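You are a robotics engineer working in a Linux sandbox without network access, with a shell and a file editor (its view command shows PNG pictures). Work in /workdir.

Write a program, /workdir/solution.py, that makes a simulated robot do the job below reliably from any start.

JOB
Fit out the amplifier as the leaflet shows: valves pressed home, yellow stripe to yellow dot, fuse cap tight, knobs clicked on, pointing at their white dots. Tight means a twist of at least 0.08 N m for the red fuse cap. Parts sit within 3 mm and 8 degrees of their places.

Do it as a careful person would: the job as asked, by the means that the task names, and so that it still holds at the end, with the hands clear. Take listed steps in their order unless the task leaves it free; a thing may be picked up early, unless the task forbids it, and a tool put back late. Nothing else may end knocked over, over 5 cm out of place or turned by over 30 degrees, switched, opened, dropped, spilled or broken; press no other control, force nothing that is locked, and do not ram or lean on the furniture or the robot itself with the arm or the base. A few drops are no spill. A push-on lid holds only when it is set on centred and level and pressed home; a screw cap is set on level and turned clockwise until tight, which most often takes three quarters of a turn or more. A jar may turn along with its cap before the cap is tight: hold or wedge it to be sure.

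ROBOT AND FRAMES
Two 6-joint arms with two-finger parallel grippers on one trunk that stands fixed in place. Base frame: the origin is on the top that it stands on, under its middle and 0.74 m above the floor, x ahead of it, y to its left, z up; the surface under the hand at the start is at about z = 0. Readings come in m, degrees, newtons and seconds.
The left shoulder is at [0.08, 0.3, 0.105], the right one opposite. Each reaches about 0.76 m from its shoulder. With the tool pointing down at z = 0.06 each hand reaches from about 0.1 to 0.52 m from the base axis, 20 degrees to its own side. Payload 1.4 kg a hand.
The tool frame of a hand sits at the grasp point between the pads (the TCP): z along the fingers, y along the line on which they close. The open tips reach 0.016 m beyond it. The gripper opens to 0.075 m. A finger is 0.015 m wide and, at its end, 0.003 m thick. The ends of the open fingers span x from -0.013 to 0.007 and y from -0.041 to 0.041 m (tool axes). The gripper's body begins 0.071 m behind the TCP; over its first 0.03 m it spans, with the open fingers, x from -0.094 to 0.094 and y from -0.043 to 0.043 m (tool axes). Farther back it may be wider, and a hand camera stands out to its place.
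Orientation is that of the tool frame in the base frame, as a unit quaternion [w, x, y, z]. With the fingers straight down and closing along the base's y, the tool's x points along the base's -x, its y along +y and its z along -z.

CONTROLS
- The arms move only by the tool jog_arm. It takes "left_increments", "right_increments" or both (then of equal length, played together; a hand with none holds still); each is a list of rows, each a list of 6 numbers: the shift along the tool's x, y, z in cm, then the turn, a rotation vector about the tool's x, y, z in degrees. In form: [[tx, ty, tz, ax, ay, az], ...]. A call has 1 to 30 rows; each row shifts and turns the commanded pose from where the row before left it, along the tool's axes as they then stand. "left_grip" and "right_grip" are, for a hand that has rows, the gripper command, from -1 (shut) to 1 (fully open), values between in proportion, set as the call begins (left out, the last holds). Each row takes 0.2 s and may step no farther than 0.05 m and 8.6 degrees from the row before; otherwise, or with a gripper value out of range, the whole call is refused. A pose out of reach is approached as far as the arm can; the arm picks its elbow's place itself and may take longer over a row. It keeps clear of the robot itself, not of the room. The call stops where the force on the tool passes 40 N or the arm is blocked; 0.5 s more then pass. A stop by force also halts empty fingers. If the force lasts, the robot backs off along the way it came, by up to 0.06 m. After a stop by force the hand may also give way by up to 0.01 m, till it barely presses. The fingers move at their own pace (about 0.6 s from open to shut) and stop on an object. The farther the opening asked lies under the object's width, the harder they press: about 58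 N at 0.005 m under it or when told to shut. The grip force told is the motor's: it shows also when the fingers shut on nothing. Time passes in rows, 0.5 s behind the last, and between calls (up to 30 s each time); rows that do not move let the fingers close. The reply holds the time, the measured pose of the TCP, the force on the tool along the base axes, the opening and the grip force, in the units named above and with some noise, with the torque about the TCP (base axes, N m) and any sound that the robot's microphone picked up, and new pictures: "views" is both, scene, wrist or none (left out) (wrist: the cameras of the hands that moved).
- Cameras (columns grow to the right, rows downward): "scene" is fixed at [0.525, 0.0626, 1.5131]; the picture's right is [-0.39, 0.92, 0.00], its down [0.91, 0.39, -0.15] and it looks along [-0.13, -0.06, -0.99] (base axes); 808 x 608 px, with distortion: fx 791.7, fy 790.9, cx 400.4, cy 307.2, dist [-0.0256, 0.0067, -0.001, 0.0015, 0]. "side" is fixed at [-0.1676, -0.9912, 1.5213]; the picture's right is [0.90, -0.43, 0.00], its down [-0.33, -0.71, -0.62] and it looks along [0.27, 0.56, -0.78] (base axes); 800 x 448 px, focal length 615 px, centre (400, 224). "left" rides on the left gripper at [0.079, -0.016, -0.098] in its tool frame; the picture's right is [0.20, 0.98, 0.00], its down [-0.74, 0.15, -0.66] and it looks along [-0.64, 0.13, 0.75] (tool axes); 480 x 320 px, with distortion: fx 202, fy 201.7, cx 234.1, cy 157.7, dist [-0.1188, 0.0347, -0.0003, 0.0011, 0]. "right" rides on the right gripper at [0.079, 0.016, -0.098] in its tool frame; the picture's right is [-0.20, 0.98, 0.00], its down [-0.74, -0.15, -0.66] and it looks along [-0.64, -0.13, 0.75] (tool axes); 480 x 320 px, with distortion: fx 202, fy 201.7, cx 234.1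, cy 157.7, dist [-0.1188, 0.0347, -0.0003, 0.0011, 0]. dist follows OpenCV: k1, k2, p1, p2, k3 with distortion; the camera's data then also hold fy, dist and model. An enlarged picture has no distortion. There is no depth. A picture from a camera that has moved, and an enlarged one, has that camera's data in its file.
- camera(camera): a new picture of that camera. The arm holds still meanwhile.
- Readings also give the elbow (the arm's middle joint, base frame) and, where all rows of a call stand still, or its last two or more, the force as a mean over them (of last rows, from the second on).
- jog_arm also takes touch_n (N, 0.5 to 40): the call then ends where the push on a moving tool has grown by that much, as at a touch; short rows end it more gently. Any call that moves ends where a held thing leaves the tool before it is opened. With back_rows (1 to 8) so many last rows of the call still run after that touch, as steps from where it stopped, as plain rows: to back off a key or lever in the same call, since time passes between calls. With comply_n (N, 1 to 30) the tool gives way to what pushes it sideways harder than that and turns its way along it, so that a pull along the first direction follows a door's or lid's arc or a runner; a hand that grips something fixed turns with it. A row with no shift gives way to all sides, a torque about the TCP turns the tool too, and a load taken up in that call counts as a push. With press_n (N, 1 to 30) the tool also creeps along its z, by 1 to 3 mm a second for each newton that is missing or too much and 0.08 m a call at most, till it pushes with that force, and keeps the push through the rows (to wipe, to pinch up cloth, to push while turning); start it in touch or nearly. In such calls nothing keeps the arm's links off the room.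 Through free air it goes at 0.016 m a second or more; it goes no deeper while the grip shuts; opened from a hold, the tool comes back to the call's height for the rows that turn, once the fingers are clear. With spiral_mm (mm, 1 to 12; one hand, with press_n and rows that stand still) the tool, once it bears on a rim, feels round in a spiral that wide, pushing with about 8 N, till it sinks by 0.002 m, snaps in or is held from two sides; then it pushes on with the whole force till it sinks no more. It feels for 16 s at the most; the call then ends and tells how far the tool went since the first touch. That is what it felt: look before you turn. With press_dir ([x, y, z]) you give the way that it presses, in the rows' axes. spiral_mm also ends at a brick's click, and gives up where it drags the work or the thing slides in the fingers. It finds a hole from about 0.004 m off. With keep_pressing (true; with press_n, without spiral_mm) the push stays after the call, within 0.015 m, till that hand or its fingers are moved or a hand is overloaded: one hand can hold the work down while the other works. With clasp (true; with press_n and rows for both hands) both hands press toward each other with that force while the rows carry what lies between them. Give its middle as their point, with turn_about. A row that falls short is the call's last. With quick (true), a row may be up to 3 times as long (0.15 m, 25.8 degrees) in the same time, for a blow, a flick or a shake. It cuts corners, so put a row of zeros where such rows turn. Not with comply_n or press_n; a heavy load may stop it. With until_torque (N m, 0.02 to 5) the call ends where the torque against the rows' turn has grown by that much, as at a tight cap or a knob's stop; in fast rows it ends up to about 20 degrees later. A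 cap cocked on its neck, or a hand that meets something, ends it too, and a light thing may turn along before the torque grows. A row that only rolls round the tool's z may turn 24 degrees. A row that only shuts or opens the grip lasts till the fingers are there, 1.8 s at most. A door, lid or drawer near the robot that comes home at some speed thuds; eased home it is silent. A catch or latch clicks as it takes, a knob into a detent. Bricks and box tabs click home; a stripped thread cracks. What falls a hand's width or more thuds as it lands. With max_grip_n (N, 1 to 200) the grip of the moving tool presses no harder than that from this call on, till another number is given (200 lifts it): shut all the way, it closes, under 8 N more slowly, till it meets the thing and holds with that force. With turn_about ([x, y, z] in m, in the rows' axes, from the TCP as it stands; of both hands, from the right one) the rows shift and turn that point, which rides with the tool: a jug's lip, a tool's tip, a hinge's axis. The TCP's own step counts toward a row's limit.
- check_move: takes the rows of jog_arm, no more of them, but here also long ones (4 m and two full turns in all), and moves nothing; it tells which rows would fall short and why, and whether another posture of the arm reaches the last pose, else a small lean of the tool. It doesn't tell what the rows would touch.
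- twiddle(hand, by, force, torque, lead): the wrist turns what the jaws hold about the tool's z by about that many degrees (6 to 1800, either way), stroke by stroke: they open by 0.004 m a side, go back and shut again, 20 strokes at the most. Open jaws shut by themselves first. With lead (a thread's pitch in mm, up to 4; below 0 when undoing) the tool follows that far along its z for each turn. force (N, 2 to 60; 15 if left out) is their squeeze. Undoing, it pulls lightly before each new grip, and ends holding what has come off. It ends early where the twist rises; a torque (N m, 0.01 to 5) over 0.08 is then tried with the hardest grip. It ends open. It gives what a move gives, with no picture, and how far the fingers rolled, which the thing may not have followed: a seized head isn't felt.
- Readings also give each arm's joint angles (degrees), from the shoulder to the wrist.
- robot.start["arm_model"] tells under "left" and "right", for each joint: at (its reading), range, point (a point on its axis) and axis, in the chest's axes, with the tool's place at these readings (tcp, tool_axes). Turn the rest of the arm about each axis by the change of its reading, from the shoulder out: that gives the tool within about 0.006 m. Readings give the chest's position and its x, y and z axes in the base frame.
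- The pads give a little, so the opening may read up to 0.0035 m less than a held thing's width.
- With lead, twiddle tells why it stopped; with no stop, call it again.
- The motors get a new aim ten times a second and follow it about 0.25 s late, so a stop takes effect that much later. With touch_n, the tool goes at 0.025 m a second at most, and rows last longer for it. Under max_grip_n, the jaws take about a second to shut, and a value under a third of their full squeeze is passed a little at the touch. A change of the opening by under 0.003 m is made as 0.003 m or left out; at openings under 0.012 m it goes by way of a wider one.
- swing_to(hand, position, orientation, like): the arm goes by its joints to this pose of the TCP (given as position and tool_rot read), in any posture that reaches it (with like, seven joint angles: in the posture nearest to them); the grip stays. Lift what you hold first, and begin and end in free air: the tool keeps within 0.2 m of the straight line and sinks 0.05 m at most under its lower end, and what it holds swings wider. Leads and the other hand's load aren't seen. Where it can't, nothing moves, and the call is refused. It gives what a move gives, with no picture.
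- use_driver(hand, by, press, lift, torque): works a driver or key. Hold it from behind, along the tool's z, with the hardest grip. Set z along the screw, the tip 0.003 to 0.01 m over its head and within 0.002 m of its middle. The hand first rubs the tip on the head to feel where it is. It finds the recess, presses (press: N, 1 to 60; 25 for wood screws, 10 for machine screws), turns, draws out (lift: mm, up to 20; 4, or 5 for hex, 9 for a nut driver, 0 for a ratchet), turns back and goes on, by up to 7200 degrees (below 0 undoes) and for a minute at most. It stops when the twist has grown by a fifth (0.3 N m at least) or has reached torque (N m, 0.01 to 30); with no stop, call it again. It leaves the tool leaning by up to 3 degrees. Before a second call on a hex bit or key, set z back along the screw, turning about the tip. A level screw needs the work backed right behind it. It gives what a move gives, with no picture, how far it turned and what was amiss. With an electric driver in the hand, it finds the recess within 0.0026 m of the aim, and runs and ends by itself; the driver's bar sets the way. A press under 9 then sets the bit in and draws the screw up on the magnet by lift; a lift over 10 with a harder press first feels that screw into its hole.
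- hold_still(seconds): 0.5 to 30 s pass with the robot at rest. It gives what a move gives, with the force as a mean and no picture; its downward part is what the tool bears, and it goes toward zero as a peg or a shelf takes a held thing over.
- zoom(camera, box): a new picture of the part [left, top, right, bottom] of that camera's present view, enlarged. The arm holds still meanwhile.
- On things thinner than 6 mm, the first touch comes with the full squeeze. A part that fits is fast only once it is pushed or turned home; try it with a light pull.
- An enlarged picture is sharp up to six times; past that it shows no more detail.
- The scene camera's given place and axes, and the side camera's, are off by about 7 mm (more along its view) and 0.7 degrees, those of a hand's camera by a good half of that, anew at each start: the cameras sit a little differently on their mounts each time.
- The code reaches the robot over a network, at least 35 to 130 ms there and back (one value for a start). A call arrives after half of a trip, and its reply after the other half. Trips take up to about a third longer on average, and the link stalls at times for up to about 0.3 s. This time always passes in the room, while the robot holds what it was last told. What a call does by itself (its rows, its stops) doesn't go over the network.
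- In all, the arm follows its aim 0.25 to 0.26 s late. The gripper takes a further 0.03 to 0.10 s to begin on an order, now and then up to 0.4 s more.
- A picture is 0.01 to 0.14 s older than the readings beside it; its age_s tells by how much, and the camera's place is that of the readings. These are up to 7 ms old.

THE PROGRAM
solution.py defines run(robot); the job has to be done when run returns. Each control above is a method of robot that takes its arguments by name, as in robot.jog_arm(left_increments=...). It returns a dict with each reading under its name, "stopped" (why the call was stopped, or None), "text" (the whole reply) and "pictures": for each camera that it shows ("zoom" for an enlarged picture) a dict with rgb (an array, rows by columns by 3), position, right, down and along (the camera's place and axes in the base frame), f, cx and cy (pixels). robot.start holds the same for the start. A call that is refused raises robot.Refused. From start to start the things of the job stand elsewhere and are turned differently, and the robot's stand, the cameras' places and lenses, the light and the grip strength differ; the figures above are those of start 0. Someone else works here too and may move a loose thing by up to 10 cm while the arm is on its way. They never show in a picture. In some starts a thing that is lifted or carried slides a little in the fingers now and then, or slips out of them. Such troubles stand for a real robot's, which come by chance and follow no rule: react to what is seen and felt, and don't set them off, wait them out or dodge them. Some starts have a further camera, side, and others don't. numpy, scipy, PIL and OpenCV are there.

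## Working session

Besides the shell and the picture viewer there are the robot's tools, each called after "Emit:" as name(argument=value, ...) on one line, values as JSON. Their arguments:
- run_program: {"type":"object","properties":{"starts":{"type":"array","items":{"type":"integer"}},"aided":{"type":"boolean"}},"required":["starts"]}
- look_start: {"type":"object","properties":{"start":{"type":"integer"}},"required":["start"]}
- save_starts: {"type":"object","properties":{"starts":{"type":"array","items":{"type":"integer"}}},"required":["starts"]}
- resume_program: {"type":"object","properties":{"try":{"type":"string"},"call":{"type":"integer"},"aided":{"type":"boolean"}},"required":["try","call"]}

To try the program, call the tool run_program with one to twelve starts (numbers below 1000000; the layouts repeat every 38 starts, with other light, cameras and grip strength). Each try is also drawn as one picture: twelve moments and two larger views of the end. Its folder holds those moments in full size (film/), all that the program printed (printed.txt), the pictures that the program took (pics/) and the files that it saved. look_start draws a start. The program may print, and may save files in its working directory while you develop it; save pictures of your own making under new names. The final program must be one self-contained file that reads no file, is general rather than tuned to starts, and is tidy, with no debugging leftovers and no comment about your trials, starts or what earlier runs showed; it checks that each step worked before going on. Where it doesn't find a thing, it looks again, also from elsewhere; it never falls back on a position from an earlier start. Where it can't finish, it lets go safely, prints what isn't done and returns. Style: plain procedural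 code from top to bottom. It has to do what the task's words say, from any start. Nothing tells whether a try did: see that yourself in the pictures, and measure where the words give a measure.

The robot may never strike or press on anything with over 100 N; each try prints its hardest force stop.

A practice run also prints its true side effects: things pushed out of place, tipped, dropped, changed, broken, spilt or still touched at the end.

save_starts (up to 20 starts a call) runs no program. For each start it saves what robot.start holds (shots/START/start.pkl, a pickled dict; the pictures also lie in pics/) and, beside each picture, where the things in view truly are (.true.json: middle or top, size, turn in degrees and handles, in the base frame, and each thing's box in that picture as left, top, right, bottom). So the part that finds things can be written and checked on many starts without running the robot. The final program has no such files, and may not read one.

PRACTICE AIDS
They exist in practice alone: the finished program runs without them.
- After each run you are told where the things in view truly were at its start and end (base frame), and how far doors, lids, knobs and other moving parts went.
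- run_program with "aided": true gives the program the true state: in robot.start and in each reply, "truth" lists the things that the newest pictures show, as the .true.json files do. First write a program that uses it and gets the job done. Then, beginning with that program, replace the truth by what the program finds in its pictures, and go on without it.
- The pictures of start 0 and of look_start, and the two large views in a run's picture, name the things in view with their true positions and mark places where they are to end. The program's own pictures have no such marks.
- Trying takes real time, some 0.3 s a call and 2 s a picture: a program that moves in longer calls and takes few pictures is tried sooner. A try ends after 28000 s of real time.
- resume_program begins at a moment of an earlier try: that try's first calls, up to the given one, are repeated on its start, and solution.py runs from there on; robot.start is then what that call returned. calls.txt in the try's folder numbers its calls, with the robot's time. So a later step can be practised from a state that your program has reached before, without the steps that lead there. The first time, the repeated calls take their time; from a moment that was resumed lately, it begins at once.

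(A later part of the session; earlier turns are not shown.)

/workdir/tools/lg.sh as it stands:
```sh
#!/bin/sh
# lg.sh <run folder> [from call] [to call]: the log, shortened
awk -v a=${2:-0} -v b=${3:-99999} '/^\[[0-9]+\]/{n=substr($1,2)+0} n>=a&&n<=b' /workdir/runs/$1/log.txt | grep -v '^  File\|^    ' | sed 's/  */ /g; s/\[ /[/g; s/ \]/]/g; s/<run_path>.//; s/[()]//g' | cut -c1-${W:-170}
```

Emit:
run_program(starts=[43,48,56,60,67,69,73,50,51,53,54,52], aided=true)

```text
start 43: the program ran to its end; ended at 316 s after 233 calls; force stops 0; side effects: none; picture: runs/042_start43/film.png
truly, at the start (base frame, m): amplifier chassis middle [0.385, 0.14, 0.052], turned -90.0 degrees; screening can middle [0.196, 0.129, 0.04], turned 9.0 degrees; screening can middle [0.277, -0.238, 0.04], turned 83.0 degrees; cartridge fuse middle [0.408, -0.201, 0.02], turned -70.0 degrees; tall valve middle [0.184, 0.526, 0.015], turned -177.0 degrees; tall valve middle [0.349, 0.361, 0.057], turned -87.0 degrees; tall valve middle [0.449, 0.537, 0.015], turned 60.0 degrees; tall valve middle [0.569, 0.297, 0.015], turned 156.0 degrees; fat valve middle [0.419, 0.364, 0.062], turned -87.0 degrees; short valve middle [0.279, 0.358, 0.041], turned -87.0 degrees; short valve middle [0.426, -0.117, 0.016], turned 59.0 degrees; red fuse cap middle [0.24, -0.133, 0.013], turned -145.0 degrees; cream knob middle [0.202, -0.001, 0.009], turned -88.0 degrees; cream knob middle [0.156, -0.067, 0.009], turned -7.0 degrees; cream knob middle [0.102, -0.035, 0.009], turned -111.0 degrees; large valve block middle [0.348, 0.394, 0.009], turned -87.0 degrees
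truly, at the end (base frame, m): amplifier chassis middle [0.385, 0.14, 0.052], turned -90.0 degrees; screening can middle [0.196, 0.129, 0.04], turned 9.0 degrees; screening can middle [0.277, -0.238, 0.04], turned 83.0 degrees; tall valve middle [0.342, 0.424, 0.057], turned -177.0 degrees; tall valve middle [0.393, 0.264, 0.105], turned -90.0 degrees; tall valve middle [0.449, 0.537, 0.015], turned 60.0 degrees; tall valve middle [0.569, 0.297, 0.015], turned 156.0 degrees; fat valve middle [0.419, 0.364, 0.062], turned -87.0 degrees; short valve middle [0.279, 0.358, 0.041], turned -87.0 degrees; short valve middle [0.426, -0.117, 0.016], turned 59.0 degrees; red fuse cap middle [0.24, -0.133, 0.013], turned -145.0 degrees; cream knob middle [0.202, -0.001, 0.009], turned -88.0 degrees; cream knob middle [0.156, -0.067, 0.009], turned -7.0 degrees; cream knob middle [0.102, -0.035, 0.009], turned -111.0 degrees; large valve block middle [0.348, 0.394, 0.009], turned -87.0 degrees
GAVE UP no free path for the left arm
no free path for the left arm
no free path for the left arm
no free path for the left arm
no free path for the left arm

start 48: the program ran to its end; ended at 2022 s after 1239 calls; force stops 1, the hardest at 40 N; side effects: none; picture: runs/042_start48/film.png
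truly, at the start (base frame, m): amplifier chassis middle [0.349, 0.066, 0.052], turned 1.0 degrees; screening can middle [0.297, -0.27, 0.04], turned -94.0 degrees; screening can middle [0.24, -0.183, 0.04], turned 88.0 degrees; cartridge fuse middle [0.442, -0.207, 0.02], turned -97.0 degrees; tall valve middle [0.208, 0.449, 0.016], turned 114.0 degrees; tall valve middle [0.374, 0.237, 0.015], turned -5.0 degrees; tall valve middle [0.346, 0.514, 0.015], turned 23.0 degrees; tall valve middle [0.604, 0.359, 0.015], turned 68.0 degrees; fat valve middle [0.543, 0.235, 0.023], turned -135.0 degrees; short valve middle [0.125, 0.311, 0.016], turned 8.0 degrees; short valve middle [0.449, -0.147, 0.041], turned -97.0 degrees; red fuse cap middle [0.336, -0.175, 0.013], turned -31.0 degrees; cream knob middle [0.258, -0.11, 0.009], turned -68.0 degrees; cream knob middle [0.122, -0.04, 0.009], turned 165.0 degrees; cream knob middle [0.098, -0.126, 0.009], turned -85.0 degrees; small valve block middle [0.446, -0.174, 0.009], turned -97.0 degrees
truly, at the end (base frame, m): amplifier chassis middle [0.349, 0.066, 0.052], turned 1.0 degrees; screening can middle [0.29, 0.007, 0.092], turned -33.0 degrees; screening can middle [0.226, 0.006, 0.092], turned 79.0 degrees; cartridge fuse middle [0.346, 0.008, 0.068], turned 129.0 degrees; tall valve middle [0.225, 0.071, 0.105], turned 3.0 degrees; tall valve middle [0.341, 0.074, 0.105], turned 0.0 degrees; tall valve middle [0.399, 0.075, 0.105], turned 1.0 degrees; tall valve middle [0.283, 0.072, 0.105], turned 1.0 degrees; fat valve middle [0.467, 0.076, 0.11], turned 1.0 degrees; short valve middle [0.29, 0.008, 0.089], turned 3.0 degrees; short valve middle [0.226, 0.006, 0.089], turned 1.0 degrees; red fuse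 cap middle [0.346, 0.009, 0.076], turned -135.0 degrees; cream knob middle [0.435, 0.011, 0.065], turned 0.0 degrees; cream knob middle [0.476, 0.012, 0.065], turned 1.0 degrees; cream knob middle [0.394, 0.01, 0.065], turned -1.0 degrees; large valve block middle [0.324, 0.381, 0.009], turned -78.0 degrees

start 56: the program ran to its end; ended at 1690 s after 1064 calls; force stops 0; side effects: none; picture: runs/042_start56/film.png
truly, at the start (base frame, m): amplifier chassis middle [0.361, 0.133, 0.052], turned 180.0 degrees; screening can middle [0.134, -0.122, 0.04], turned -120.0 degrees; screening can middle [0.459, -0.247, 0.04], turned -144.0 degrees; cartridge fuse middle [0.411, -0.093, 0.02], turned -98.0 degrees; tall valve middle [0.255, 0.451, 0.015], turned 42.0 degrees; tall valve middle [0.36, 0.319, 0.057], turned -90.0 degrees; tall valve middle [0.36, 0.385, 0.057], turned -90.0 degrees; tall valve middle [0.463, 0.465, 0.015], turned 50.0 degrees; fat valve middle [0.529, 0.371, 0.021], turned -1.0 degrees; short valve middle [0.304, 0.276, 0.016], turned -56.0 degrees; short valve middle [0.477, -0.057, 0.016], turned 35.0 degrees; red fuse cap middle [0.381, -0.181, 0.013], turned -177.0 degrees; cream knob middle [0.291, -0.094, 0.009], turned 99.0 degrees; cream knob middle [0.273, -0.031, 0.009], turned -122.0 degrees; cream knob middle [0.215, -0.038, 0.009], turned -37.0 degrees; large valve block middle [0.36, 0.352, 0.009], turned -90.0 degrees
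truly, at the end (base frame, m): amplifier chassis middle [0.361, 0.133, 0.052], turned 180.0 degrees; screening can middle [0.485, 0.19, 0.092], turned 25.0 degrees; screening can middle [0.421, 0.19, 0.092], turned -43.0 degrees; tall valve middle [0.369, 0.125, 0.105], turned 179.0 degrees; tall valve middle [0.485, 0.125, 0.105], turned 180.0 degrees; tall valve middle [0.427, 0.125, 0.105], turned -178.0 degrees; tall valve middle [0.311, 0.126, 0.105], turned 180.0 degrees; fat valve middle [0.243, 0.125, 0.111], turned 179.0 degrees; short valve middle [0.422, 0.191, 0.089], turned 179.0 degrees; short valve middle [0.486, 0.189, 0.089], turned 178.0 degrees; red fuse cap middle [0.366, 0.19, 0.076], turned -141.0 degrees; cream knob middle [0.318, 0.19, 0.065], turned 178.0 degrees; cream knob middle [0.277, 0.191, 0.065], turned -180.0 degrees; cream knob middle [0.236, 0.191, 0.065], turned 179.0 degrees; brass thumb nut middle [0.212, 0.77, 0.008], turned -90.0 degrees

start 60: the program ran to its end; ended at 1675 s after 1061 calls; force stops 0; side effects: none; picture: runs/042_start60/film.png
truly, at the start (base frame, m): amplifier chassis middle [0.335, -0.01, 0.052], turned -90.0 degrees; screening can middle [0.426, -0.387, 0.04], turned -165.0 degrees; screening can middle [0.186, -0.392, 0.04], turned 179.0 degrees; cartridge fuse middle [0.367, -0.29, 0.02], turned -75.0 degrees; tall valve middle [0.24, 0.285, 0.057], turned -90.0 degrees; tall valve middle [0.354, 0.17, 0.051], turned 81.0 degrees; tall valve middle [0.293, 0.366, 0.015], turned 46.0 degrees; tall valve middle [0.514, 0.338, 0.015], turned 40.0 degrees; fat valve middle [0.517, 0.189, 0.023], turned 161.0 degrees; short valve middle [0.24, 0.219, 0.041], turned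 -90.0 degrees; short valve middle [0.351, -0.232, 0.041], turned -75.0 degrees; red fuse cap middle [0.182, -0.264, 0.013], turned 74.0 degrees; cream knob middle [0.25, -0.227, 0.009], turned -75.0 degrees; cream knob middle [0.11, -0.193, 0.009], turned 153.0 degrees; cream knob middle [0.171, -0.161, 0.009], turned 8.0 degrees; small valve block middle [0.358, -0.258, 0.009], turned -75.0 degrees
truly, at the end (base frame, m): amplifier chassis middle [0.335, -0.01, 0.052], turned -90.0 degrees; screening can middle [0.278, 0.113, 0.092], turned -56.0 degrees; screening can middle [0.278, 0.051, 0.092], turned -144.0 degrees; cartridge fuse middle [0.278, -0.006, 0.068], turned 73.0 degrees; tall valve middle [0.342, 0.114, 0.105], turned -89.0 degrees; tall valve middle [0.343, 0.056, 0.105], turned -91.0 degrees; tall valve middle [0.342, -0.06, 0.105], turned -89.0 degrees; tall valve middle [0.342, -0.002, 0.105], turned -91.0 degrees; fat valve middle [0.342, -0.128, 0.111], turned -92.0 degrees; short valve middle [0.278, 0.05, 0.089], turned -89.0 degrees; short valve middle [0.278, 0.114, 0.089], turned -90.0 degrees; red fuse cap middle [0.278, -0.006, 0.076], turned -62.0 degrees; cream knob middle [0.278, -0.054, 0.065], turned -88.0 degrees; cream knob middle [0.278, -0.136, 0.065], turned -90.0 degrees; cream knob middle [0.278, -0.095, 0.065], turned -86.0 degrees; brass thumb nut middle [0.162, 0.67, 0.008], turned -90.0 degrees

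start 67: the program ran to its end; ended at 1873 s after 1164 calls; force stops 0; side effects: none; picture: runs/042_start67/film.png
truly, at the start (base frame, m): amplifier chassis middle [0.395, 0.045, 0.052], turned -85.0 degrees; screening can middle [0.209, -0.334, 0.04], turned -78.0 degrees; screening can middle [0.489, -0.213, 0.04], turned 11.0 degrees; cartridge fuse middle [0.414, -0.258, 0.02], turned -96.0 degrees; tall valve middle [0.29, 0.335, 0.057], turned -90.0 degrees; tall valve middle [0.36, 0.269, 0.057], turned -90.0 degrees; tall valve middle [0.36, 0.335, 0.057], turned -90.0 degrees; tall valve middle [0.351, 0.404, 0.015], turned 74.0 degrees; fat valve middle [0.625, 0.207, 0.023], turned 42.0 degrees; short valve middle [0.29, 0.269, 0.041], turned -90.0 degrees; short valve middle [0.342, -0.147, 0.016], turned -58.0 degrees; red fuse cap middle [0.207, -0.25, 0.013], turned -127.0 degrees; cream knob middle [0.231, -0.12, 0.009], turned -34.0 degrees; cream knob middle [0.072, -0.044, 0.009], turned 137.0 degrees; cream knob middle [0.205, -0.197, 0.009], turned 134.0 degrees; large valve block middle [0.36, 0.302, 0.009], turned -90.0 degrees
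truly, at the end (base frame, m): amplifier chassis middle [0.395, 0.045, 0.052], turned -85.0 degrees; screening can middle [0.328, 0.163, 0.092], turned -141.0 degrees; screening can middle [0.332, 0.099, 0.092], turned -25.0 degrees; tall valve middle [0.402, 0.053, 0.105], turned -85.0 degrees; tall valve middle [0.391, 0.169, 0.105], turned -84.0 degrees; tall valve middle [0.397, 0.111, 0.105], turned -85.0 degrees; tall valve middle [0.406, -0.004, 0.105], turned -85.0 degrees; fat valve middle [0.413, -0.072, 0.111], turned -84.0 degrees; short valve middle [0.327, 0.163, 0.089], turned -85.0 degrees; short valve middle [0.332, 0.099, 0.089], turned -93.0 degrees; red fuse cap middle [0.338, 0.044, 0.076], turned 28.0 degrees; cream knob middle [0.343, -0.004, 0.065], turned -84.0 degrees; cream knob middle [0.35, -0.086, 0.065], turned -87.0 degrees; cream knob middle [0.346, -0.045, 0.065], turned -85.0 degrees; brass thumb nut middle [0.212, 0.72, 0.008], turned -90.0 degrees

start 69: the program ran to its end; ended at 1945 s after 1211 calls; force stops 2, the hardest at 40 N; side effects: none; picture: runs/042_start69/film.png
truly, at the start (base frame, m): amplifier chassis middle [0.279, 0.035, 0.052], turned 178.0 degrees; screening can middle [0.115, -0.195, 0.04], turned 36.0 degrees; screening can middle [0.352, -0.344, 0.04], turned 163.0 degrees; tall valve middle [0.249, 0.39, 0.015], turned 36.0 degrees; tall valve middle [0.43, 0.224, 0.057], turned -96.0 degrees; tall valve middle [0.437, 0.29, 0.057], turned -96.0 degrees; tall valve middle [0.383, 0.373, 0.015], turned 70.0 degrees; fat valve middle [0.558, 0.248, 0.021], turned -51.0 degrees; short valve middle [0.361, 0.231, 0.041], turned -96.0 degrees; short valve middle [0.419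, -0.182, 0.041], turned -65.0 degrees; red fuse cap middle [0.175, -0.252, 0.013], turned -24.0 degrees; cream knob middle [0.286, -0.191, 0.009], turned -105.0 degrees; cream knob middle [0.145, -0.122, 0.009], turned -18.0 degrees; cream knob middle [0.204, -0.126, 0.009], turned -92.0 degrees; large valve block middle [0.434, 0.257, 0.009], turned -96.0 degrees; small valve block middle [0.431, -0.207, 0.009], turned -65.0 degrees
truly, at the end (base frame, m): amplifier chassis middle [0.279, 0.035, 0.052], turned 178.0 degrees; screening can middle [0.34, 0.091, 0.092], turned 98.0 degrees; screening can middle [0.405, 0.089, 0.092], turned -92.0 degrees; tall valve middle [0.229, 0.029, 0.105], turned 179.0 degrees; tall valve middle [0.403, 0.024, 0.105], turned 179.0 degrees; tall valve middle [0.345, 0.026, 0.105], turned 179.0 degrees; tall valve middle [0.287, 0.026, 0.105], turned 178.0 degrees; fat valve middle [0.161, 0.03, 0.111], turned 176.0 degrees; short valve middle [0.341, 0.09, 0.089], turned -179.0 degrees; short valve middle [0.405, 0.089, 0.089], turned 179.0 degrees; red fuse cap middle [0.285, 0.092, 0.076], turned 179.0 degrees; cream knob middle [0.155, 0.095, 0.065], turned 177.0 degrees; cream knob middle [0.237, 0.093, 0.065], turned 178.0 degrees; cream knob middle [0.196, 0.094, 0.065], turned 179.0 degrees; brass thumb nut middle [0.212, 0.72, 0.008], turned -90.0 degrees

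start 73: the program ran to its end; ended at 209 s after 143 calls; force stops 0; side effects: none; picture: runs/042_start73/film.png
truly, at the start (base frame, m): amplifier chassis middle [0.31, -0.163, 0.052], turned 1.0 degrees; screening can middle [0.231, -0.356, 0.04], turned 11.0 degrees; screening can middle [0.056, -0.45, 0.04], turned -9.0 degrees; cartridge fuse middle [0.362, -0.391, 0.02], turned -84.0 degrees; tall valve middle [0.274, 0.212, 0.015], turned 76.0 degrees; tall valve middle [0.31, 0.019, 0.057], turned -90.0 degrees; tall valve middle [0.31, 0.085, 0.057], turned -90.0 degrees; tall valve middle [0.364, 0.15, 0.015], turned 85.0 degrees; fat valve middle [0.499, 0.042, 0.023], turned 118.0 degrees; short valve middle [0.236, -0.029, 0.032], turned -18.0 degrees; short valve middle [0.403, -0.337, 0.016], turned 44.0 degrees; red fuse cap middle [0.119, -0.444, 0.013], turned 171.0 degrees; cream knob middle [0.293, -0.427, 0.009], turned -99.0 degrees; cream knob middle [0.168, -0.369, 0.009], turned -122.0 degrees; cream knob middle [0.28, -0.502, 0.009], turned 149.0 degrees; black key middle [0.366, 0.309, 0.017], turned -90.0 degrees
truly, at the end (base frame, m): amplifier chassis middle [0.31, -0.163, 0.052], turned 1.0 degrees; screening can middle [0.231, -0.356, 0.04], turned 11.0 degrees; screening can middle [0.056, -0.45, 0.04], turned -9.0 degrees; tall valve middle [0.274, 0.212, 0.015], turned 76.0 degrees; tall valve middle [0.31, 0.019, 0.057], turned -90.0 degrees; tall valve middle [0.31, 0.085, 0.057], turned -90.0 degrees; tall valve middle [0.364, 0.15, 0.015], turned 85.0 degrees; fat valve middle [0.499, 0.042, 0.023], turned 118.0 degrees; short valve middle [0.236, -0.029, 0.032], turned -18.0 degrees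; short valve middle [0.403, -0.337, 0.016], turned 44.0 degrees; red fuse cap middle [0.119, -0.444, 0.013], turned 171.0 degrees; cream knob middle [0.293, -0.427, 0.009], turned -99.0 degrees; cream knob middle [0.168, -0.369, 0.009], turned -122.0 degrees; cream knob middle [0.28, -0.502, 0.009], turned 149.0 degrees; small valve block middle [0.359, -0.358, 0.009], turned -84.0 degrees; brass thumb nut middle [0.162, 0.47, 0.008], turned -90.0 degrees
(prepare(), work()))
                     ~~~~~~~^^
  File "solution.py", line 2328, in prepare
    calibrate(hand)
    ~~~~~~~~~^^^^^^
  File "solution.py", line 883, in calibrate
    raise Setback(f"the {hand} arm could not be calibrated")
<run_path>.Setback: the right arm could not be calibrated

start 50: the program ran to its end; ended at 1557 s after 961 calls; force stops 0; side effects: none; picture: runs/042_start50/film.png
truly, at the start (base frame, m): amplifier chassis middle [0.476, 0.043, 0.052], turned -173.0 degrees; screening can middle [0.231, -0.066, 0.04], turned -78.0 degrees; screening can middle [0.166, -0.077, 0.04], turned 171.0 degrees; cartridge fuse middle [0.447, -0.311, 0.02], turned -75.0 degrees; tall valve middle [0.188, 0.298, 0.015], turned 72.0 degrees; tall valve middle [0.36, 0.219, 0.057], turned -90.0 degrees; tall valve middle [0.491, 0.387, 0.015], turned -70.0 degrees; tall valve middle [0.539, 0.297, 0.015], turned -95.0 degrees; fat valve middle [0.43, 0.219, 0.062], turned -90.0 degrees; short valve middle [0.29, 0.219, 0.041], turned -90.0 degrees; short valve middle [0.404, -0.152, 0.016], turned 86.0 degrees; red fuse cap middle [0.225, -0.256, 0.013], turned 13.0 degrees; cream knob middle [0.28, -0.162, 0.009], turned 25.0 degrees; cream knob middle [0.33, -0.136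, 0.009], turned -149.0 degrees; cream knob middle [0.256, -0.34, 0.009], turned 122.0 degrees; large valve block middle [0.36, 0.252, 0.009], turned -90.0 degrees
truly, at the end (base frame, m): amplifier chassis middle [0.476, 0.043, 0.052], turned -173.0 degrees; screening can middle [0.592, 0.114, 0.092], turned 22.0 degrees; screening can middle [0.529, 0.107, 0.092], turned -42.0 degrees; cartridge fuse middle [0.457, -0.303, 0.021], turned -13.0 degrees; tall valve middle [0.427, 0.029, 0.105], turned -173.0 degrees; tall valve middle [0.6, 0.051, 0.105], turned -172.0 degrees; tall valve middle [0.542, 0.042, 0.105], turned -171.0 degrees; tall valve middle [0.485, 0.036, 0.105], turned -174.0 degrees; fat valve middle [0.36, 0.02, 0.111], turned -174.0 degrees; short valve middle [0.592, 0.115, 0.089], turned -174.0 degrees; short valve middle [0.528, 0.107, 0.089], turned -174.0 degrees; red fuse cap middle [0.225, -0.256, 0.013], turned 13.0 degrees; cream knob middle [0.28, -0.162, 0.009], turned 25.0 degrees; cream knob middle [0.33, -0.136, 0.009], turned -149.0 degrees; cream knob middle [0.256, -0.34, 0.009], turned 122.0 degrees
GAVE UP the fuse is not where it was

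start 51: the program ran to its end; ended at 1884 s after 1294 calls; force stops 1, the hardest at 40 N; side effects: none; picture: runs/042_start51/film.png
truly, at the start (base frame, m): amplifier chassis middle [0.352, -0.345, 0.052], turned -88.0 degrees; screening can middle [0.121, -0.51, 0.04], turned -93.0 degrees; screening can middle [0.342, -0.689, 0.04], turned 47.0 degrees; cartridge fuse middle [0.434, -0.643, 0.02], turned -95.0 degrees; tall valve middle [0.242, 0.016, 0.015], turned 84.0 degrees; tall valve middle [0.36, -0.131, 0.057], turned -90.0 degrees; tall valve middle [0.372, 0.019, 0.015], turned -41.0 degrees; tall valve middle [0.465, 0.04, 0.015], turned 153.0 degrees; fat valve middle [0.548, -0.104, 0.023], turned 169.0 degrees; short valve middle [0.138, -0.195, 0.016], turned 180.0 degrees; short valve middle [0.383, -0.61, 0.018], turned 175.0 degrees; red fuse cap middle [0.199, -0.634, 0.013], turned 89.0 degrees; cream knob middle [0.28, -0.573, 0.009], turned -63.0 degrees; cream knob middle [0.106, -0.415, 0.009], turned -143.0 degrees; cream knob middle [0.116, -0.593, 0.009], turned -36.0 degrees; black key middle [0.416, 0.293, 0.017], turned -90.0 degrees
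truly, at the end (base frame, m): amplifier chassis middle [0.352, -0.345, 0.052], turned -88.0 degrees; screening can middle [0.293, -0.287, 0.092], turned 14.0 degrees; screening can middle [0.291, -0.223, 0.092], turned 133.0 degrees; tall valve middle [0.358, -0.279, 0.105], turned -88.0 degrees; tall valve middle [0.356, -0.221, 0.105], turned -88.0 degrees; tall valve middle [0.362, -0.395, 0.105], turned -88.0 degrees; tall valve middle [0.36, -0.337, 0.105], turned -88.0 degrees; fat valve middle [0.365, -0.463, 0.111], turned -89.0 degrees; short valve middle [0.293, -0.286, 0.089], turned -89.0 degrees; short valve middle [0.291, -0.222, 0.089], turned -89.0 degrees; red fuse cap middle [0.295, -0.342, 0.076], turned 133.0 degrees; cream knob middle [0.296, -0.39, 0.065], turned -87.0 degrees; cream knob middle [0.298, -0.472, 0.065], turned -88.0 degrees; cream knob middle [0.297, -0.431, 0.065], turned -88.0 degrees; key stop rail middle [0.21, 0.49, 0.007], turned -90.0 degrees; brass thumb nut middle [0.212, 0.32, 0.008], turned -90.0 degrees

start 53: the program ran to its end; ended at 1925 s after 1238 calls; force stops 0; side effects: none; picture: runs/042_start53/film.png
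truly, at the start (base frame, m): amplifier chassis middle [0.5, 0.193, 0.052], turned 180.0 degrees; screening can middle [0.247, 0.085, 0.04], turned 150.0 degrees; screening can middle [0.486, -0.229, 0.04], turned 103.0 degrees; cartridge fuse middle [0.384, -0.106, 0.02], turned -120.0 degrees; tall valve middle [0.238, 0.512, 0.015], turned -52.0 degrees; tall valve middle [0.339, 0.368, 0.057], turned -90.0 degrees; tall valve middle [0.512, 0.533, 0.015], turned -149.0 degrees; tall valve middle [0.628, 0.412, 0.015], turned 58.0 degrees; fat valve middle [0.538, 0.361, 0.023], turned -47.0 degrees; short valve middle [0.269, 0.367, 0.041], turned -90.0 degrees; short valve middle [0.504, -0.112, 0.016], turned 3.0 degrees; red fuse cap middle [0.262, -0.068, 0.013], turned 97.0 degrees; cream knob middle [0.314, -0.039, 0.009], turned 49.0 degrees; cream knob middle [0.184, 0.105, 0.009], turned -96.0 degrees; cream knob middle [0.207, -0.108, 0.009], turned 176.0 degrees; large valve block middle [0.339, 0.401, 0.009], turned -90.0 degrees
truly, at the end (base frame, m): amplifier chassis middle [0.5, 0.193, 0.052], turned 180.0 degrees; screening can middle [0.624, 0.25, 0.092], turned 178.0 degrees; screening can middle [0.561, 0.25, 0.092], turned 83.0 degrees; tall valve middle [0.566, 0.184, 0.105], turned -179.0 degrees; tall valve middle [0.624, 0.185, 0.105], turned -180.0 degrees; tall valve middle [0.508, 0.186, 0.105], turned 179.0 degrees; tall valve middle [0.45, 0.187, 0.105], turned 180.0 degrees; fat valve middle [0.382, 0.186, 0.111], turned 178.0 degrees; short valve middle [0.625, 0.25, 0.089], turned 171.0 degrees; short valve middle [0.561, 0.25, 0.089], turned 178.0 degrees; red fuse cap middle [0.505, 0.25, 0.076], turned -103.0 degrees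; cream knob middle [0.457, 0.25, 0.065], turned -178.0 degrees; cream knob middle [0.375, 0.251, 0.065], turned 179.0 degrees; cream knob middle [0.416, 0.25, 0.065], turned 175.0 degrees

start 54: the program ran to its end; ended at 1296 s after 808 calls; force stops 0; side effects: none; picture: runs/042_start54/film.png
truly, at the start (base frame, m): amplifier chassis middle [0.317, 0.062, 0.052], turned -173.0 degrees; screening can middle [0.097, -0.149, 0.04], turned -11.0 degrees; screening can middle [0.506, -0.194, 0.04], turned 4.0 degrees; cartridge fuse middle [0.426, -0.222, 0.02], turned -77.0 degrees; tall valve middle [0.219, 0.433, 0.015], turned 72.0 degrees; tall valve middle [0.352, 0.254, 0.057], turned -90.0 degrees; tall valve middle [0.376, 0.43, 0.015], turned 133.0 degrees; tall valve middle [0.602, 0.353, 0.015], turned 127.0 degrees; fat valve middle [0.58, 0.187, 0.023], turned 158.0 degrees; short valve middle [0.282, 0.254, 0.041], turned -90.0 degrees; short valve middle [0.413, -0.163, 0.041], turned -77.0 degrees; red fuse cap middle [0.312, -0.3, 0.013], turned -4.0 degrees; cream knob middle [0.261, -0.182, 0.009], turned 120.0 degrees; cream knob middle [0.088, -0.054, 0.009], turned -37.0 degrees; cream knob middle [0.237, -0.243, 0.009], turned 97.0 degrees; large valve block middle [0.352, 0.287, 0.009], turned -90.0 degrees
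truly, at the end (base frame, m): amplifier chassis middle [0.317, 0.062, 0.052], turned -173.0 degrees; screening can middle [0.433, 0.135, 0.092], turned 109.0 degrees; screening can middle [0.369, 0.126, 0.092], turned -75.0 degrees; cartridge fuse middle [0.298, 0.132, 0.055], turned 140.0 degrees; tall valve middle [0.383, 0.064, 0.105], turned -174.0 degrees; tall valve middle [0.441, 0.07, 0.105], turned -173.0 degrees; tall valve middle [0.325, 0.056, 0.105], turned -174.0 degrees; tall valve middle [0.268, 0.048, 0.105], turned -174.0 degrees; fat valve middle [0.2, 0.04, 0.111], turned -175.0 degrees; short valve middle [0.369, 0.126, 0.089], turned -174.0 degrees; short valve middle [0.432, 0.134, 0.089], turned -176.0 degrees; red fuse cap middle [0.312, -0.3, 0.013], turned -4.0 degrees; cream knob middle [0.261, -0.182, 0.009], turned 120.0 degrees; cream knob middle [0.088, -0.054, 0.009], turned -37.0 degrees; cream knob middle [0.237, -0.243, 0.009], turned 97.0 degrees; brass thumb nut middle [0.212, 0.72, 0.008], turned -90.0 degrees
GAVE UP no fuse can be reached

start 52: the program ran to its end; ended at 1765 s after 1105 calls; force stops 1, the hardest at 40 N; side effects: none; picture: runs/042_start52/film.png
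truly, at the start (base frame, m): amplifier chassis middle [0.38, -0.056, 0.052], turned -87.0 degrees; screening can middle [0.492, -0.286, 0.04], turned -20.0 degrees; screening can middle [0.288, -0.417, 0.04], turned 62.0 degrees; cartridge fuse middle [0.42, -0.368, 0.02], turned -86.0 degrees; tall valve middle [0.298, 0.338, 0.015], turned 126.0 degrees; tall valve middle [0.36, 0.169, 0.057], turned -90.0 degrees; tall valve middle [0.36, 0.235, 0.057], turned -90.0 degrees; tall valve middle [0.483, 0.313, 0.015], turned -94.0 degrees; fat valve middle [0.586, 0.119, 0.023], turned 150.0 degrees; short valve middle [0.29, 0.169, 0.041], turned -90.0 degrees; short valve middle [0.415, -0.309, 0.041], turned -86.0 degrees; red fuse cap middle [0.346, -0.332, 0.013], turned -59.0 degrees; cream knob middle [0.137, -0.236, 0.009], turned -160.0 degrees; cream knob middle [0.215, -0.185, 0.009], turned -49.0 degrees; cream knob middle [0.211, -0.323, 0.009], turned 9.0 degrees; small valve block middle [0.417, -0.335, 0.009], turned -86.0 degrees
truly, at the end (base frame, m): amplifier chassis middle [0.38, -0.056, 0.052], turned -87.0 degrees; screening can middle [0.32, 0.002, 0.092], turned -15.0 degrees; screening can middle [0.317, 0.065, 0.092], turned 141.0 degrees; tall valve middle [0.387, -0.047, 0.105], turned -88.0 degrees; tall valve middle [0.382, 0.068, 0.105], turned -89.0 degrees; tall valve middle [0.384, 0.011, 0.105], turned -87.0 degrees; tall valve middle [0.39, -0.105, 0.105], turned -88.0 degrees; fat valve middle [0.394, -0.173, 0.111], turned -88.0 degrees; short valve middle [0.32, 0.001, 0.089], turned -90.0 degrees; short valve middle [0.317, 0.065, 0.089], turned -87.0 degrees; red fuse cap middle [0.323, -0.054, 0.076], turned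 64.0 degrees; cream knob middle [0.329, -0.184, 0.065], turned -86.0 degrees; cream knob middle [0.327, -0.143, 0.065], turned -88.0 degrees; cream knob middle [0.325, -0.102, 0.065], turned -89.0 degrees; brass thumb nut middle [0.212, 0.62, 0.008], turned -90.0 degrees
```

```bash
cd /workdir; for s in 43 48 56 60 67 69 73 50 51 53 54 52; do echo $s $(grep -c SETBACK runs/042_start$s/log.txt) $(grep 'END t' runs/042_start$s/log.txt | cut -c1-70); done; tools/brief.sh 042_start43; tools/lg.sh 042_start73 | tail -30
```

```text
43 5 [233] END t 316.40 cpu 133.61 rss 558 {'jog_arm': (109, 179), 'zoom':
48 0 [1239] END t 2022.30 cpu 220.61 rss 340 {'jog_arm': (996, 1643), 'zoom
56 2 [1064] END t 1689.80 cpu 169.81 rss 331 {'jog_arm': (860, 1477), 'zoom
60 3 [1061] END t 1674.50 cpu 174.96 rss 339 {'jog_arm': (840, 1446), 'zoom
67 4 [1164] END t 1872.50 cpu 188.42 rss 265 {'jog_arm': (929, 1654), 'zoom
69 3 [1211] END t 1944.60 cpu 168.44 rss 307 {'jog_arm': (982, 1669), 'zoom
73 0 [143] END t 209.20 cpu 17.24 rss 135 {'jog_arm': (64, 91), 'zoom': (58
50 5 [961] END t 1556.50 cpu 125.72 rss 473 {'jog_arm': (683, 1267), 'zoom'
51 1 [1294] END t 1884.10 cpu 192.15 rss 311 {'jog_arm': (984, 1567), 'zoom
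53 3 [1238] END t 1925.10 cpu 198.15 rss 466 {'jog_arm': (975, 1773), 'zoom
54 6 [808] END t 1291.60 cpu 187.36 rss 362 {'jog_arm': (598, 1029), 'zoom'
52 2 [1105] END t 1765.50 cpu 107.91 rss 322 {'jog_arm': (910, 1665), 'zoom
 scan:s- i:ta2.68r i:ta2.64e i:fa1.58e i:ta1.70e i:sh1.69e i:ta2.63e i:ca1.64u i:kn1.61e i:kn1.66e i:kn1.58e i:ca1.76u i:sh2.64e i:fu1.64u i:ca1.60u
170 tall l c0.0 L0e g0/38 t204 r.50 h.72 >z66 g1 h.75 f-0.7 T1 s9 s9 OK.66 dz1.7 sp0.
209 tall l c4.5 L92e g67/66 t269 r.72 h.77 >z18 g68 h.73 b.19 T1
   233 SETBACK the left arm stopped: row 16 row 16: the arm can't take that pose from this posture; short by 0.006 m and 2.0 degrees
   233 SETBACK no free path for the left arm
   233 SETBACK no free path for the left arm
   233 SETBACK no free path for the left arm
   233 SETBACK no free path for the left arm
   233 GAVE UP no free path for the left arm
   233 END t 316.40 cpu 133.61 rss 558 {'jog_arm': 109, 179, 'zoom': 121, 102, 'swing_to': 3, 2}
[7] resync left [0.1 0.5 -1.3 1.1 -0.1 0.2] [0.2 0.2 -0.2 0.2 -0.2 0.1]
[10] resync left [0.3 1.1 -1.5 1. -0.5 0.3] [0.2 0.8 -1.1 0.9 -0.5 0.4]
[23] resync left [-0.1 -0.6 1. -0.9 0.3 0.3] [-0.2 -0.5 0.6 -0.6 0.3 0.2]
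[34] resync left [-0.2 -0.7 1.1 -0.8 0.4 -0.4] [-0.1 -0.4 0.4 -0.5 0.3 -0.2]
[48] resync right [1.5 0.1 0.1 0.9 -1.7 2.2] [0.5 -0. 0.1 0.5 -0.1 1.6]
[53] resync right [0.4 0.1 -0.1 0.3 1.1 -0.4] [-1.2 0.1 -0.1 -0. 0.7 -0.7]
[58] resync right [0.3 -0. -0. -1.2 -0.2 0.2] [0.3 0.1 -0.1 -0.5 -0.3 0.2]
[65] resync right [1. 0.6 0.4 1.5 -2.1 1.7] [4.4 0.1 0.2 2.3 -4.4 4.5]
[68] resync right [-1.8 -0.7 0.3 -2. 1.9 -2.4] [-0.5 -0.1 0.2 -1.8 0.4 -1.3]
[71] resync right [-1. 0.2 -0.3 0.1 1.5 -1.8] [-0.9 0.2 -0.3 0.1 0.7 -0.6]
[74] resync right [0.2 0. -0.1 0.7 -0.5 1.3] [0.1 -0.1 -0. 0.5 -0.4 0.4]
[78] resync right [1.5 -0.6 0.2 -0.2 -0.8 1.6] [0.5 -0.4 0.2 -0.3 -0.6 0.8]
[83] resync right [0.8 -0.4 0.1 0.4 -1.3 0.7] [0.6 0. -0. 0.1 -0.7 0.4]
[100] resync right [0.6 -0.5 0.6 -0.1 -0.9 0.3] [0.4 -0.5 0.3 -0.1 -0.6 0.2]
[103] resync right [-0.7 -0. -0.2 0.2 0.2 -1.2] [-0.1 0. -0.2 0.2 0.2 -0.2]
[106] resync right [0.2 0.3 0.3 0.6 -0.5 0.8] [0.3 0.3 0.2 0.4 -0.4 0.7]
[109] resync right [0.5 -0.3 0.2 0.2 -1. 0.7] [0.3 -0.3 0.1 0.2 -0.9 0.7]
[119] resync right [-0.9 -0. -0. 0.5 0.4 -1.1] [-0.3 -0.1 0. 0.2 0.3 -0.3]
[122] resync right [-1. 0.8 -0.2 1.2 0.4 -1.8] [-0.1 0.3 -0.2 0.2 0.3 -0.5]
[125] resync right [-0.7 0.6 -0.2 0.8 0.8 -1.2] [-0.2 -0.1 -0.2 0.2 0.2 -0.2]
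[128] resync right [0.6 0.3 -0.4 0.1 -0.2 1.4] [0.4 0.2 -0.4 0.2 -0.3 0.9]
[143] Traceback most recent call last:
Setback: the right arm could not be calibrated

[143] END t 209.20 cpu 17.24 rss 135 {'jog_arm': 64, 91, 'zoom': 58, 32, 'swing_to': 21, 11}
```

```bash
cd /workdir; cat src/c_motion.py
```

```text
# ---------------------------------------------------------------- moving

HEADROOM = 0.13  # all loose things are lower than this
LEEWAY = np.array([0.8, 1.2, 1.2, 2.5, 2.5, 2.5]) * DEG  # how far an aim may lead a joint in free air


def read_pose(reply, hand):
    pose = shift(reply[hand + "_position"])
    pose[:3, :3] = Rotation.from_quat(reply[hand + "_tool_rot"], scalar_first=True).as_matrix()
    return pose


def take_in(reply):
    for hand, arm in S.arm.items():
        arm.joints = nominal_joints(hand, read_pose(reply, hand))[0]
        arm.opening = reply[hand + "_grip_width"]
    S.reply, S.clicked = reply, S.clicked or "snap" in str(reply.get("heard"))


def tool(hand):
    return tool_at(hand, S.arm[hand].joints)


def subdivided(start, end, step):
    """Joint rows from just after `start` to `end`, none farther apart than `step`."""
    return np.linspace(start, end, int(np.abs(end - start).max() / step) + 2)[1:]


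def row_poses(hand, start, end, pace):
    """Nominal tool poses, one per row, along a straight line in joint space."""
    poses = link_frames(hand, np.vstack([start, subdivided(start, end, 0.25 * DEG)]))[6]
    steps = to_vector(inverse(poses[:-1]) @ poses[1:])
    effort = np.maximum(length(steps[:, :3]) / 0.04, length(steps[:, 3:]) / (7.5 * DEG))
    effort = np.r_[0, np.cumsum(np.maximum(effort, np.abs(end - start).max() / len(steps) / (9 * DEG)))] / pace
    shares = np.interp(np.linspace(0, effort[-1], int(effort[-1]) + 2)[1:], effort, np.linspace(0, 1, len(effort)))
    return list(link_frames(hand, start + shares[:, None] * (end - start))[6])


def send(hand, aims, pace=1.0, **options):
    """Lead the commanded joints through these aims; a repeated aim makes a pause."""
    arm = S.arm[hand]
    poses = [link_frames(hand, arm.aim)[6]]
    for start, end in zip([arm.aim] + list(aims), aims):
        poses += row_poses(hand, start, end, pace)
    poses = np.array(poses)
    rows = (to_vector(inverse(poses[:-1]) @ poses[1:]) * np.repeat([100, 1 / DEG], 3)).tolist()
    arm.aim = np.array(aims[-1])
    for first in range(0, len(rows), 30):
        take_in(S.robot.jog_arm(**{hand + "_increments": rows[first:first + 30]}, **options))
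        reason = S.reply["stopped"] or next((told for key, told in S.reply.items() if "out of reach" in key), None)
        if reason:
            command(hand, arm.joints)
            raise Setback(f"the {hand} arm stopped: {reason}")


def command(hand, joints):
    """State the joints' aim outright; rows only add to it, and their small errors add up."""
    pose, S.arm[hand].aim = link_frames(hand, joints)[6], joints
    try:
        take_in(S.robot.swing_to(hand=hand, position=pose[:3, 3].tolist(), like=S.reply[hand + "_joint angles"],
                                 orientation=Rotation.from_matrix(pose[:3, :3]).as_quat(scalar_first=True).tolist()))
    except S.robot.Refused as error:
        log('SWING REFUSED', error)  # dev
        take_in(S.robot.hold_still(seconds=0.5))


def set_jaws(hand, opening, force=200):
    arm = S.arm[hand]
    arm.asked = opening
    send(hand, [arm.aim], **{hand + "_grip": float(np.clip(opening / 0.0375 - 1, -1, 1))}, max_grip_n=force)


def load_balls(hand):
    """Balls for the fingers as they stand and for what they hold."""
    arm = S.arm[hand]
    balls = finger_balls(max(arm.opening, arm.asked))
    if arm.held:
        load = part_balls(arm.held.kind)
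        balls = np.vstack([balls, np.c_[carry(arm.hold, load[:, :3]), load[:, 3]]])
    return balls


def obstacles(hand, *spared):
    spared = spared + tuple(arm.held for arm in S.arm.values())
    things = [item for item in S.things if not any(item is other for other in spared)]
    return things + arm_things(OTHER[hand], S.arm[OTHER[hand]].joints)


def lowest(hand, joints, balls):
    """Height of the lowest point of the hand and its load."""
    balls, tools = np.vstack([balls, body_balls(hand)]), tool_at(hand, joints)
    return (tools[..., 2, :3] @ balls[:, :3].T - balls[:, 3]).min(-1) + tools[..., 2, 3]


def plan_path(hand, start, end, margin, climb):
    """Joint waypoints that keep a margin to everything, by growing trees from both ends.

    Away from its ends the path climbs (metres per radian) over whatever may stand about unseen.
    """
    balls, things = load_balls(hand), obstacles(hand)
    ends = np.array([start, end])
    at_ends, low_ends = clearance(hand, ends, balls, things) - 2 * MM, lowest(hand, ends, balls) - 2 * MM
    weights = np.array([1.0, 1.0, 0.8, 0.5, 0.4, 0.3])

    def free_part(a, b):
        rows = subdivided(a * weights, b * weights, 1.2 * DEG) / weights
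        from_ends = length((rows[:, None] - ends) * weights)
        needed = np.minimum(margin, (at_ends + 0.05 * from_ends).min(1))
        height = np.minimum(HEADROOM, (low_ends + climb * from_ends).min(1))
        blocked = np.flatnonzero((clearance(hand, rows, balls, things) < needed) | (lowest(hand, rows, balls) < height))
        return rows[:max(blocked[0] - 1, 0)] if len(blocked) else rows, not len(blocked)

    def grow(tree, target):
        parent = length((np.array([node for node, _ in tree]) - target) * weights).argmin()
        rows, reached = free_part(tree[parent][0], target)
        if len(rows):
            tree.append((rows[-1], parent))
        return len(rows) > 0, reached

    def branch(tree):
        nodes, index = [], len(tree) - 1
        while index is not None:
            node, index = tree[index]
            nodes.append(node)
        return nodes

    if free_part(start, end)[1]:
        return [end]
    trees = [(start, None)], [(end, None)]
    for attempt in range(500):
        one, other = trees[attempt % 2], trees[1 - attempt % 2]
        spread = min(8 + attempt / 2, 60) * DEG
        target = one[0][0] + S.random.uniform(0, 0.6) * (other[0][0] - one[0][0]) + S.random.normal(0, spread, 6)
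        target = np.clip(target, LOW + 4 * DEG, HIGH - 4 * DEG)
        target[2] = max(target[2], -60 * DEG)
        if grow(one, target)[0] and grow(other, one[-1][0])[1]:
            break
    else:
        return None
    path = branch(trees[0])[::-1] + branch(trees[1])[1:]
    for _ in range(30):
        i, j = np.sort(S.random.uniform(0, len(path) - 1, 2))
        a, b = (path[int(k)] + k % 1 * (path[int(k) + 1] - path[int(k)]) for k in (i, j))
        if int(i) < int(j) and free_part(a, b)[1]:
            path = path[:int(i) + 1] + [a, b] + path[int(j) + 1:]
    kept = [0]
    while kept[-1] < len(path) - 1:
        kept.append(next(k for k in range(len(path) - 1, kept[-1], -1)
                         if k == kept[-1] + 1 or free_part(path[kept[-1]], path[k])[1]))
    return [path[k] for k in kept[1:]]


def travel(hand, joints):
    """Go to these joint readings round whatever is in the way."""
    arm = S.arm[hand]
    for margin, climb in ((0.03, 0.2), (0.02, 0.05), (0.01, 0.0)):
        path = plan_path(hand, arm.aim, joints, margin, climb)
        if path:
            arm.refuge = None
            send(hand, np.repeat(path, 2, axis=0))
            if np.abs(arm.aim - arm.joints).max() > 0.8 * DEG:
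                was = (arm.aim - arm.joints) / DEG  # dev
                command(hand, joints)
                log('  resync', hand, was, (arm.aim - arm.joints) / DEG)  # dev
            arm.refuge = tool(hand)  # where to draw back to after a setback
            return
    raise Setback(f"no free path for the {hand} arm")


def parked(hand, swing=125):
    return np.array([swing * SIDE[hand], -15, 10, 75, 0, 0]) * DEG


def park(hand, swing=125):
    if np.abs(S.arm[hand].aim - parked(hand, swing)).max() > DEG:
        travel(hand, parked(hand, swing))


def between(start, end, step=0.012):
    """Poses along a straight line from just after `start` to `end`."""
    change = to_vector(inverse(start) @ end)
    count = int(max(length(change[:3]) / step, length(change[3:]) / (4 * DEG))) + 2
    return start @ from_vector(np.linspace(0, 1, count)[1:, None] * change)


def nearest_joints(hand, pose):
    """Joint readings for a pose; where it is just out of reach, the fingertips keep to it and the tool leans."""
    joints, room = joints_for(hand, pose)
    if room > 0.5 * DEG:
        return joints
    low, high = np.maximum(LOW + DEG, [-9, -9, -64 * DEG, -9, -9, -9]), HIGH - DEG

    def misfit(trial):
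        change = to_vector(shift(-FINGERTIP) @ inverse(pose) @ tool_at(hand, trial) @ shift(FINGERTIP))
        return change / np.repeat([1.5 * MM, 10 * DEG], 3)

    fit = least_squares(misfit, np.clip(joints, low + 0.01, high - 0.01), bounds=(low, high))
    if length(fit.fun) > 1:
        raise Setback(f"a pose is out of the {hand} arm's reach")
    return fit.x


def glide(hand, pose, pace=0.3):
    """Move the tool along a straight line."""
    arm = S.arm[hand]
    joints = [nearest_joints(hand, step) for step in between(tool(hand), pose)]
    send(hand, joints + np.clip(arm.aim - arm.joints, -0.5 * DEG, 0.5 * DEG), pace)


def steer(hand, pose, point=(0.0, 0.0, 0.0), tolerance=0.7 * MM):
    """Correct the tool's pose till a point on it is in place, the height counting less; returns what is left."""
    arm, wanted = S.arm[hand], nearest_joints(hand, pose)
    for corrections in range(7):
        miss = length((carry(tool(hand), point) - carry(pose, point)) * [1, 1, 0.5])
        if miss < tolerance or corrections == 6:
            return miss
        send(hand, [wanted + np.clip(arm.aim - wanted + 0.8 * (wanted - arm.joints), -LEEWAY, LEEWAY)])


def bearing(hand, pose, point, force, twist=0.0):
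    """The joint aim with which the tool, held up at this pose, presses down at a point and twists about the vertical."""
    joints = joints_for(hand, pose)[0]
    frames = true_frames(hand, joints)
    upward = np.array([frame[2, axis] for frame, axis in zip(frames, JOINT_AXIS)])
    return joints + (joint_torques(frames, carry(pose, point), -force * UP) + twist * upward) / STIFFNESS
```

```bash
cd /workdir; W=220 tools/lg.sh 042_start43 209 240; tail -12 runs/042_start43/calls.txt | cut -c1-260; ls runs/042_start43 | head -30
```

```text
[209] seated 0.66 [-0.6 -0. 1.7 0. -0. 0.] False | err [-1.4 0.1 1.7] lean 0/1 spin 0
[209] === leg tall left cost 4.5 at [17.9 52.5 1.6] lean 92 exact tilt 67 h 66 open 43 t 269
[213] reach tall left 0.72 [0.1 -1.8 -0.3] | err [-0.1 0.4 1.] lean 90/92
[222] hold 0.77 0.77 apart 0.2 moved [-0.6 -0.3 -1.2] [0.1 0.7 -0.3] w 27.2 | err [-0.4 0.8 1.6] lean 91/92
[222] spin rough 0.0, 0.97, 107
[222] put tall [341.1 415.6 18.] lean 0 tilt 68
[224] hold 0.73 0.74 apart 0.6 moved [-0.7 -0.3 -0.4] [0.1 0. -0.3] w 27.0 | err [0.2 -0.6 0.4] lean 0/2 spin -0
[224] spin rough 0.08, 0.31, 43
[225] block 0.19 0.71 [0.6 0. -0.] | err [-0.6 -0.5 -0.] lean 0/0
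[227] tap 14 [0. 0.] [-4.7 -2.1 0.6] [-0.6, 0.1, 3.1]
[228] sink 0 2.50 [0.5 0.1 0.8] [1.1, 0.2, 2.0] 
[233] SETBACK the left arm stopped: row 16 row 16: the arm can't take that pose from this posture; short by 0.006 m and 2.0 degrees
[233] SETBACK no free path for the left arm
[233] SETBACK no free path for the left arm
[233] SETBACK no free path for the left arm
[233] SETBACK no free path for the left arm
[233] GAVE UP no free path for the left arm
[233] END t 316.40 cpu 133.61 rss 558 {'jog_arm': 109, 179, 'zoom': 121, 102, 'swing_to': 3, 2}
222 289.5 s zoom
223 298.1 s jog_arm
224 298.2 s zoom
225 298.3 s zoom
226 299.2 s jog_arm
227 302.6 s jog_arm
228 304.0 s jog_arm
229 305.2 s jog_arm
230 306.1 s jog_arm
231 308.3 s jog_arm
232 315.6 s jog_arm
233 316.4 s swing_to
calls.txt
ck_170.pkl
ck_188.pkl
ck_209.pkl
ck_222.pkl
ck_231.pkl
ck_233.pkl
ck_66.pkl
film
film.png
log.txt
pics
printed.txt
scan_131.pkl
solution.py
v
```

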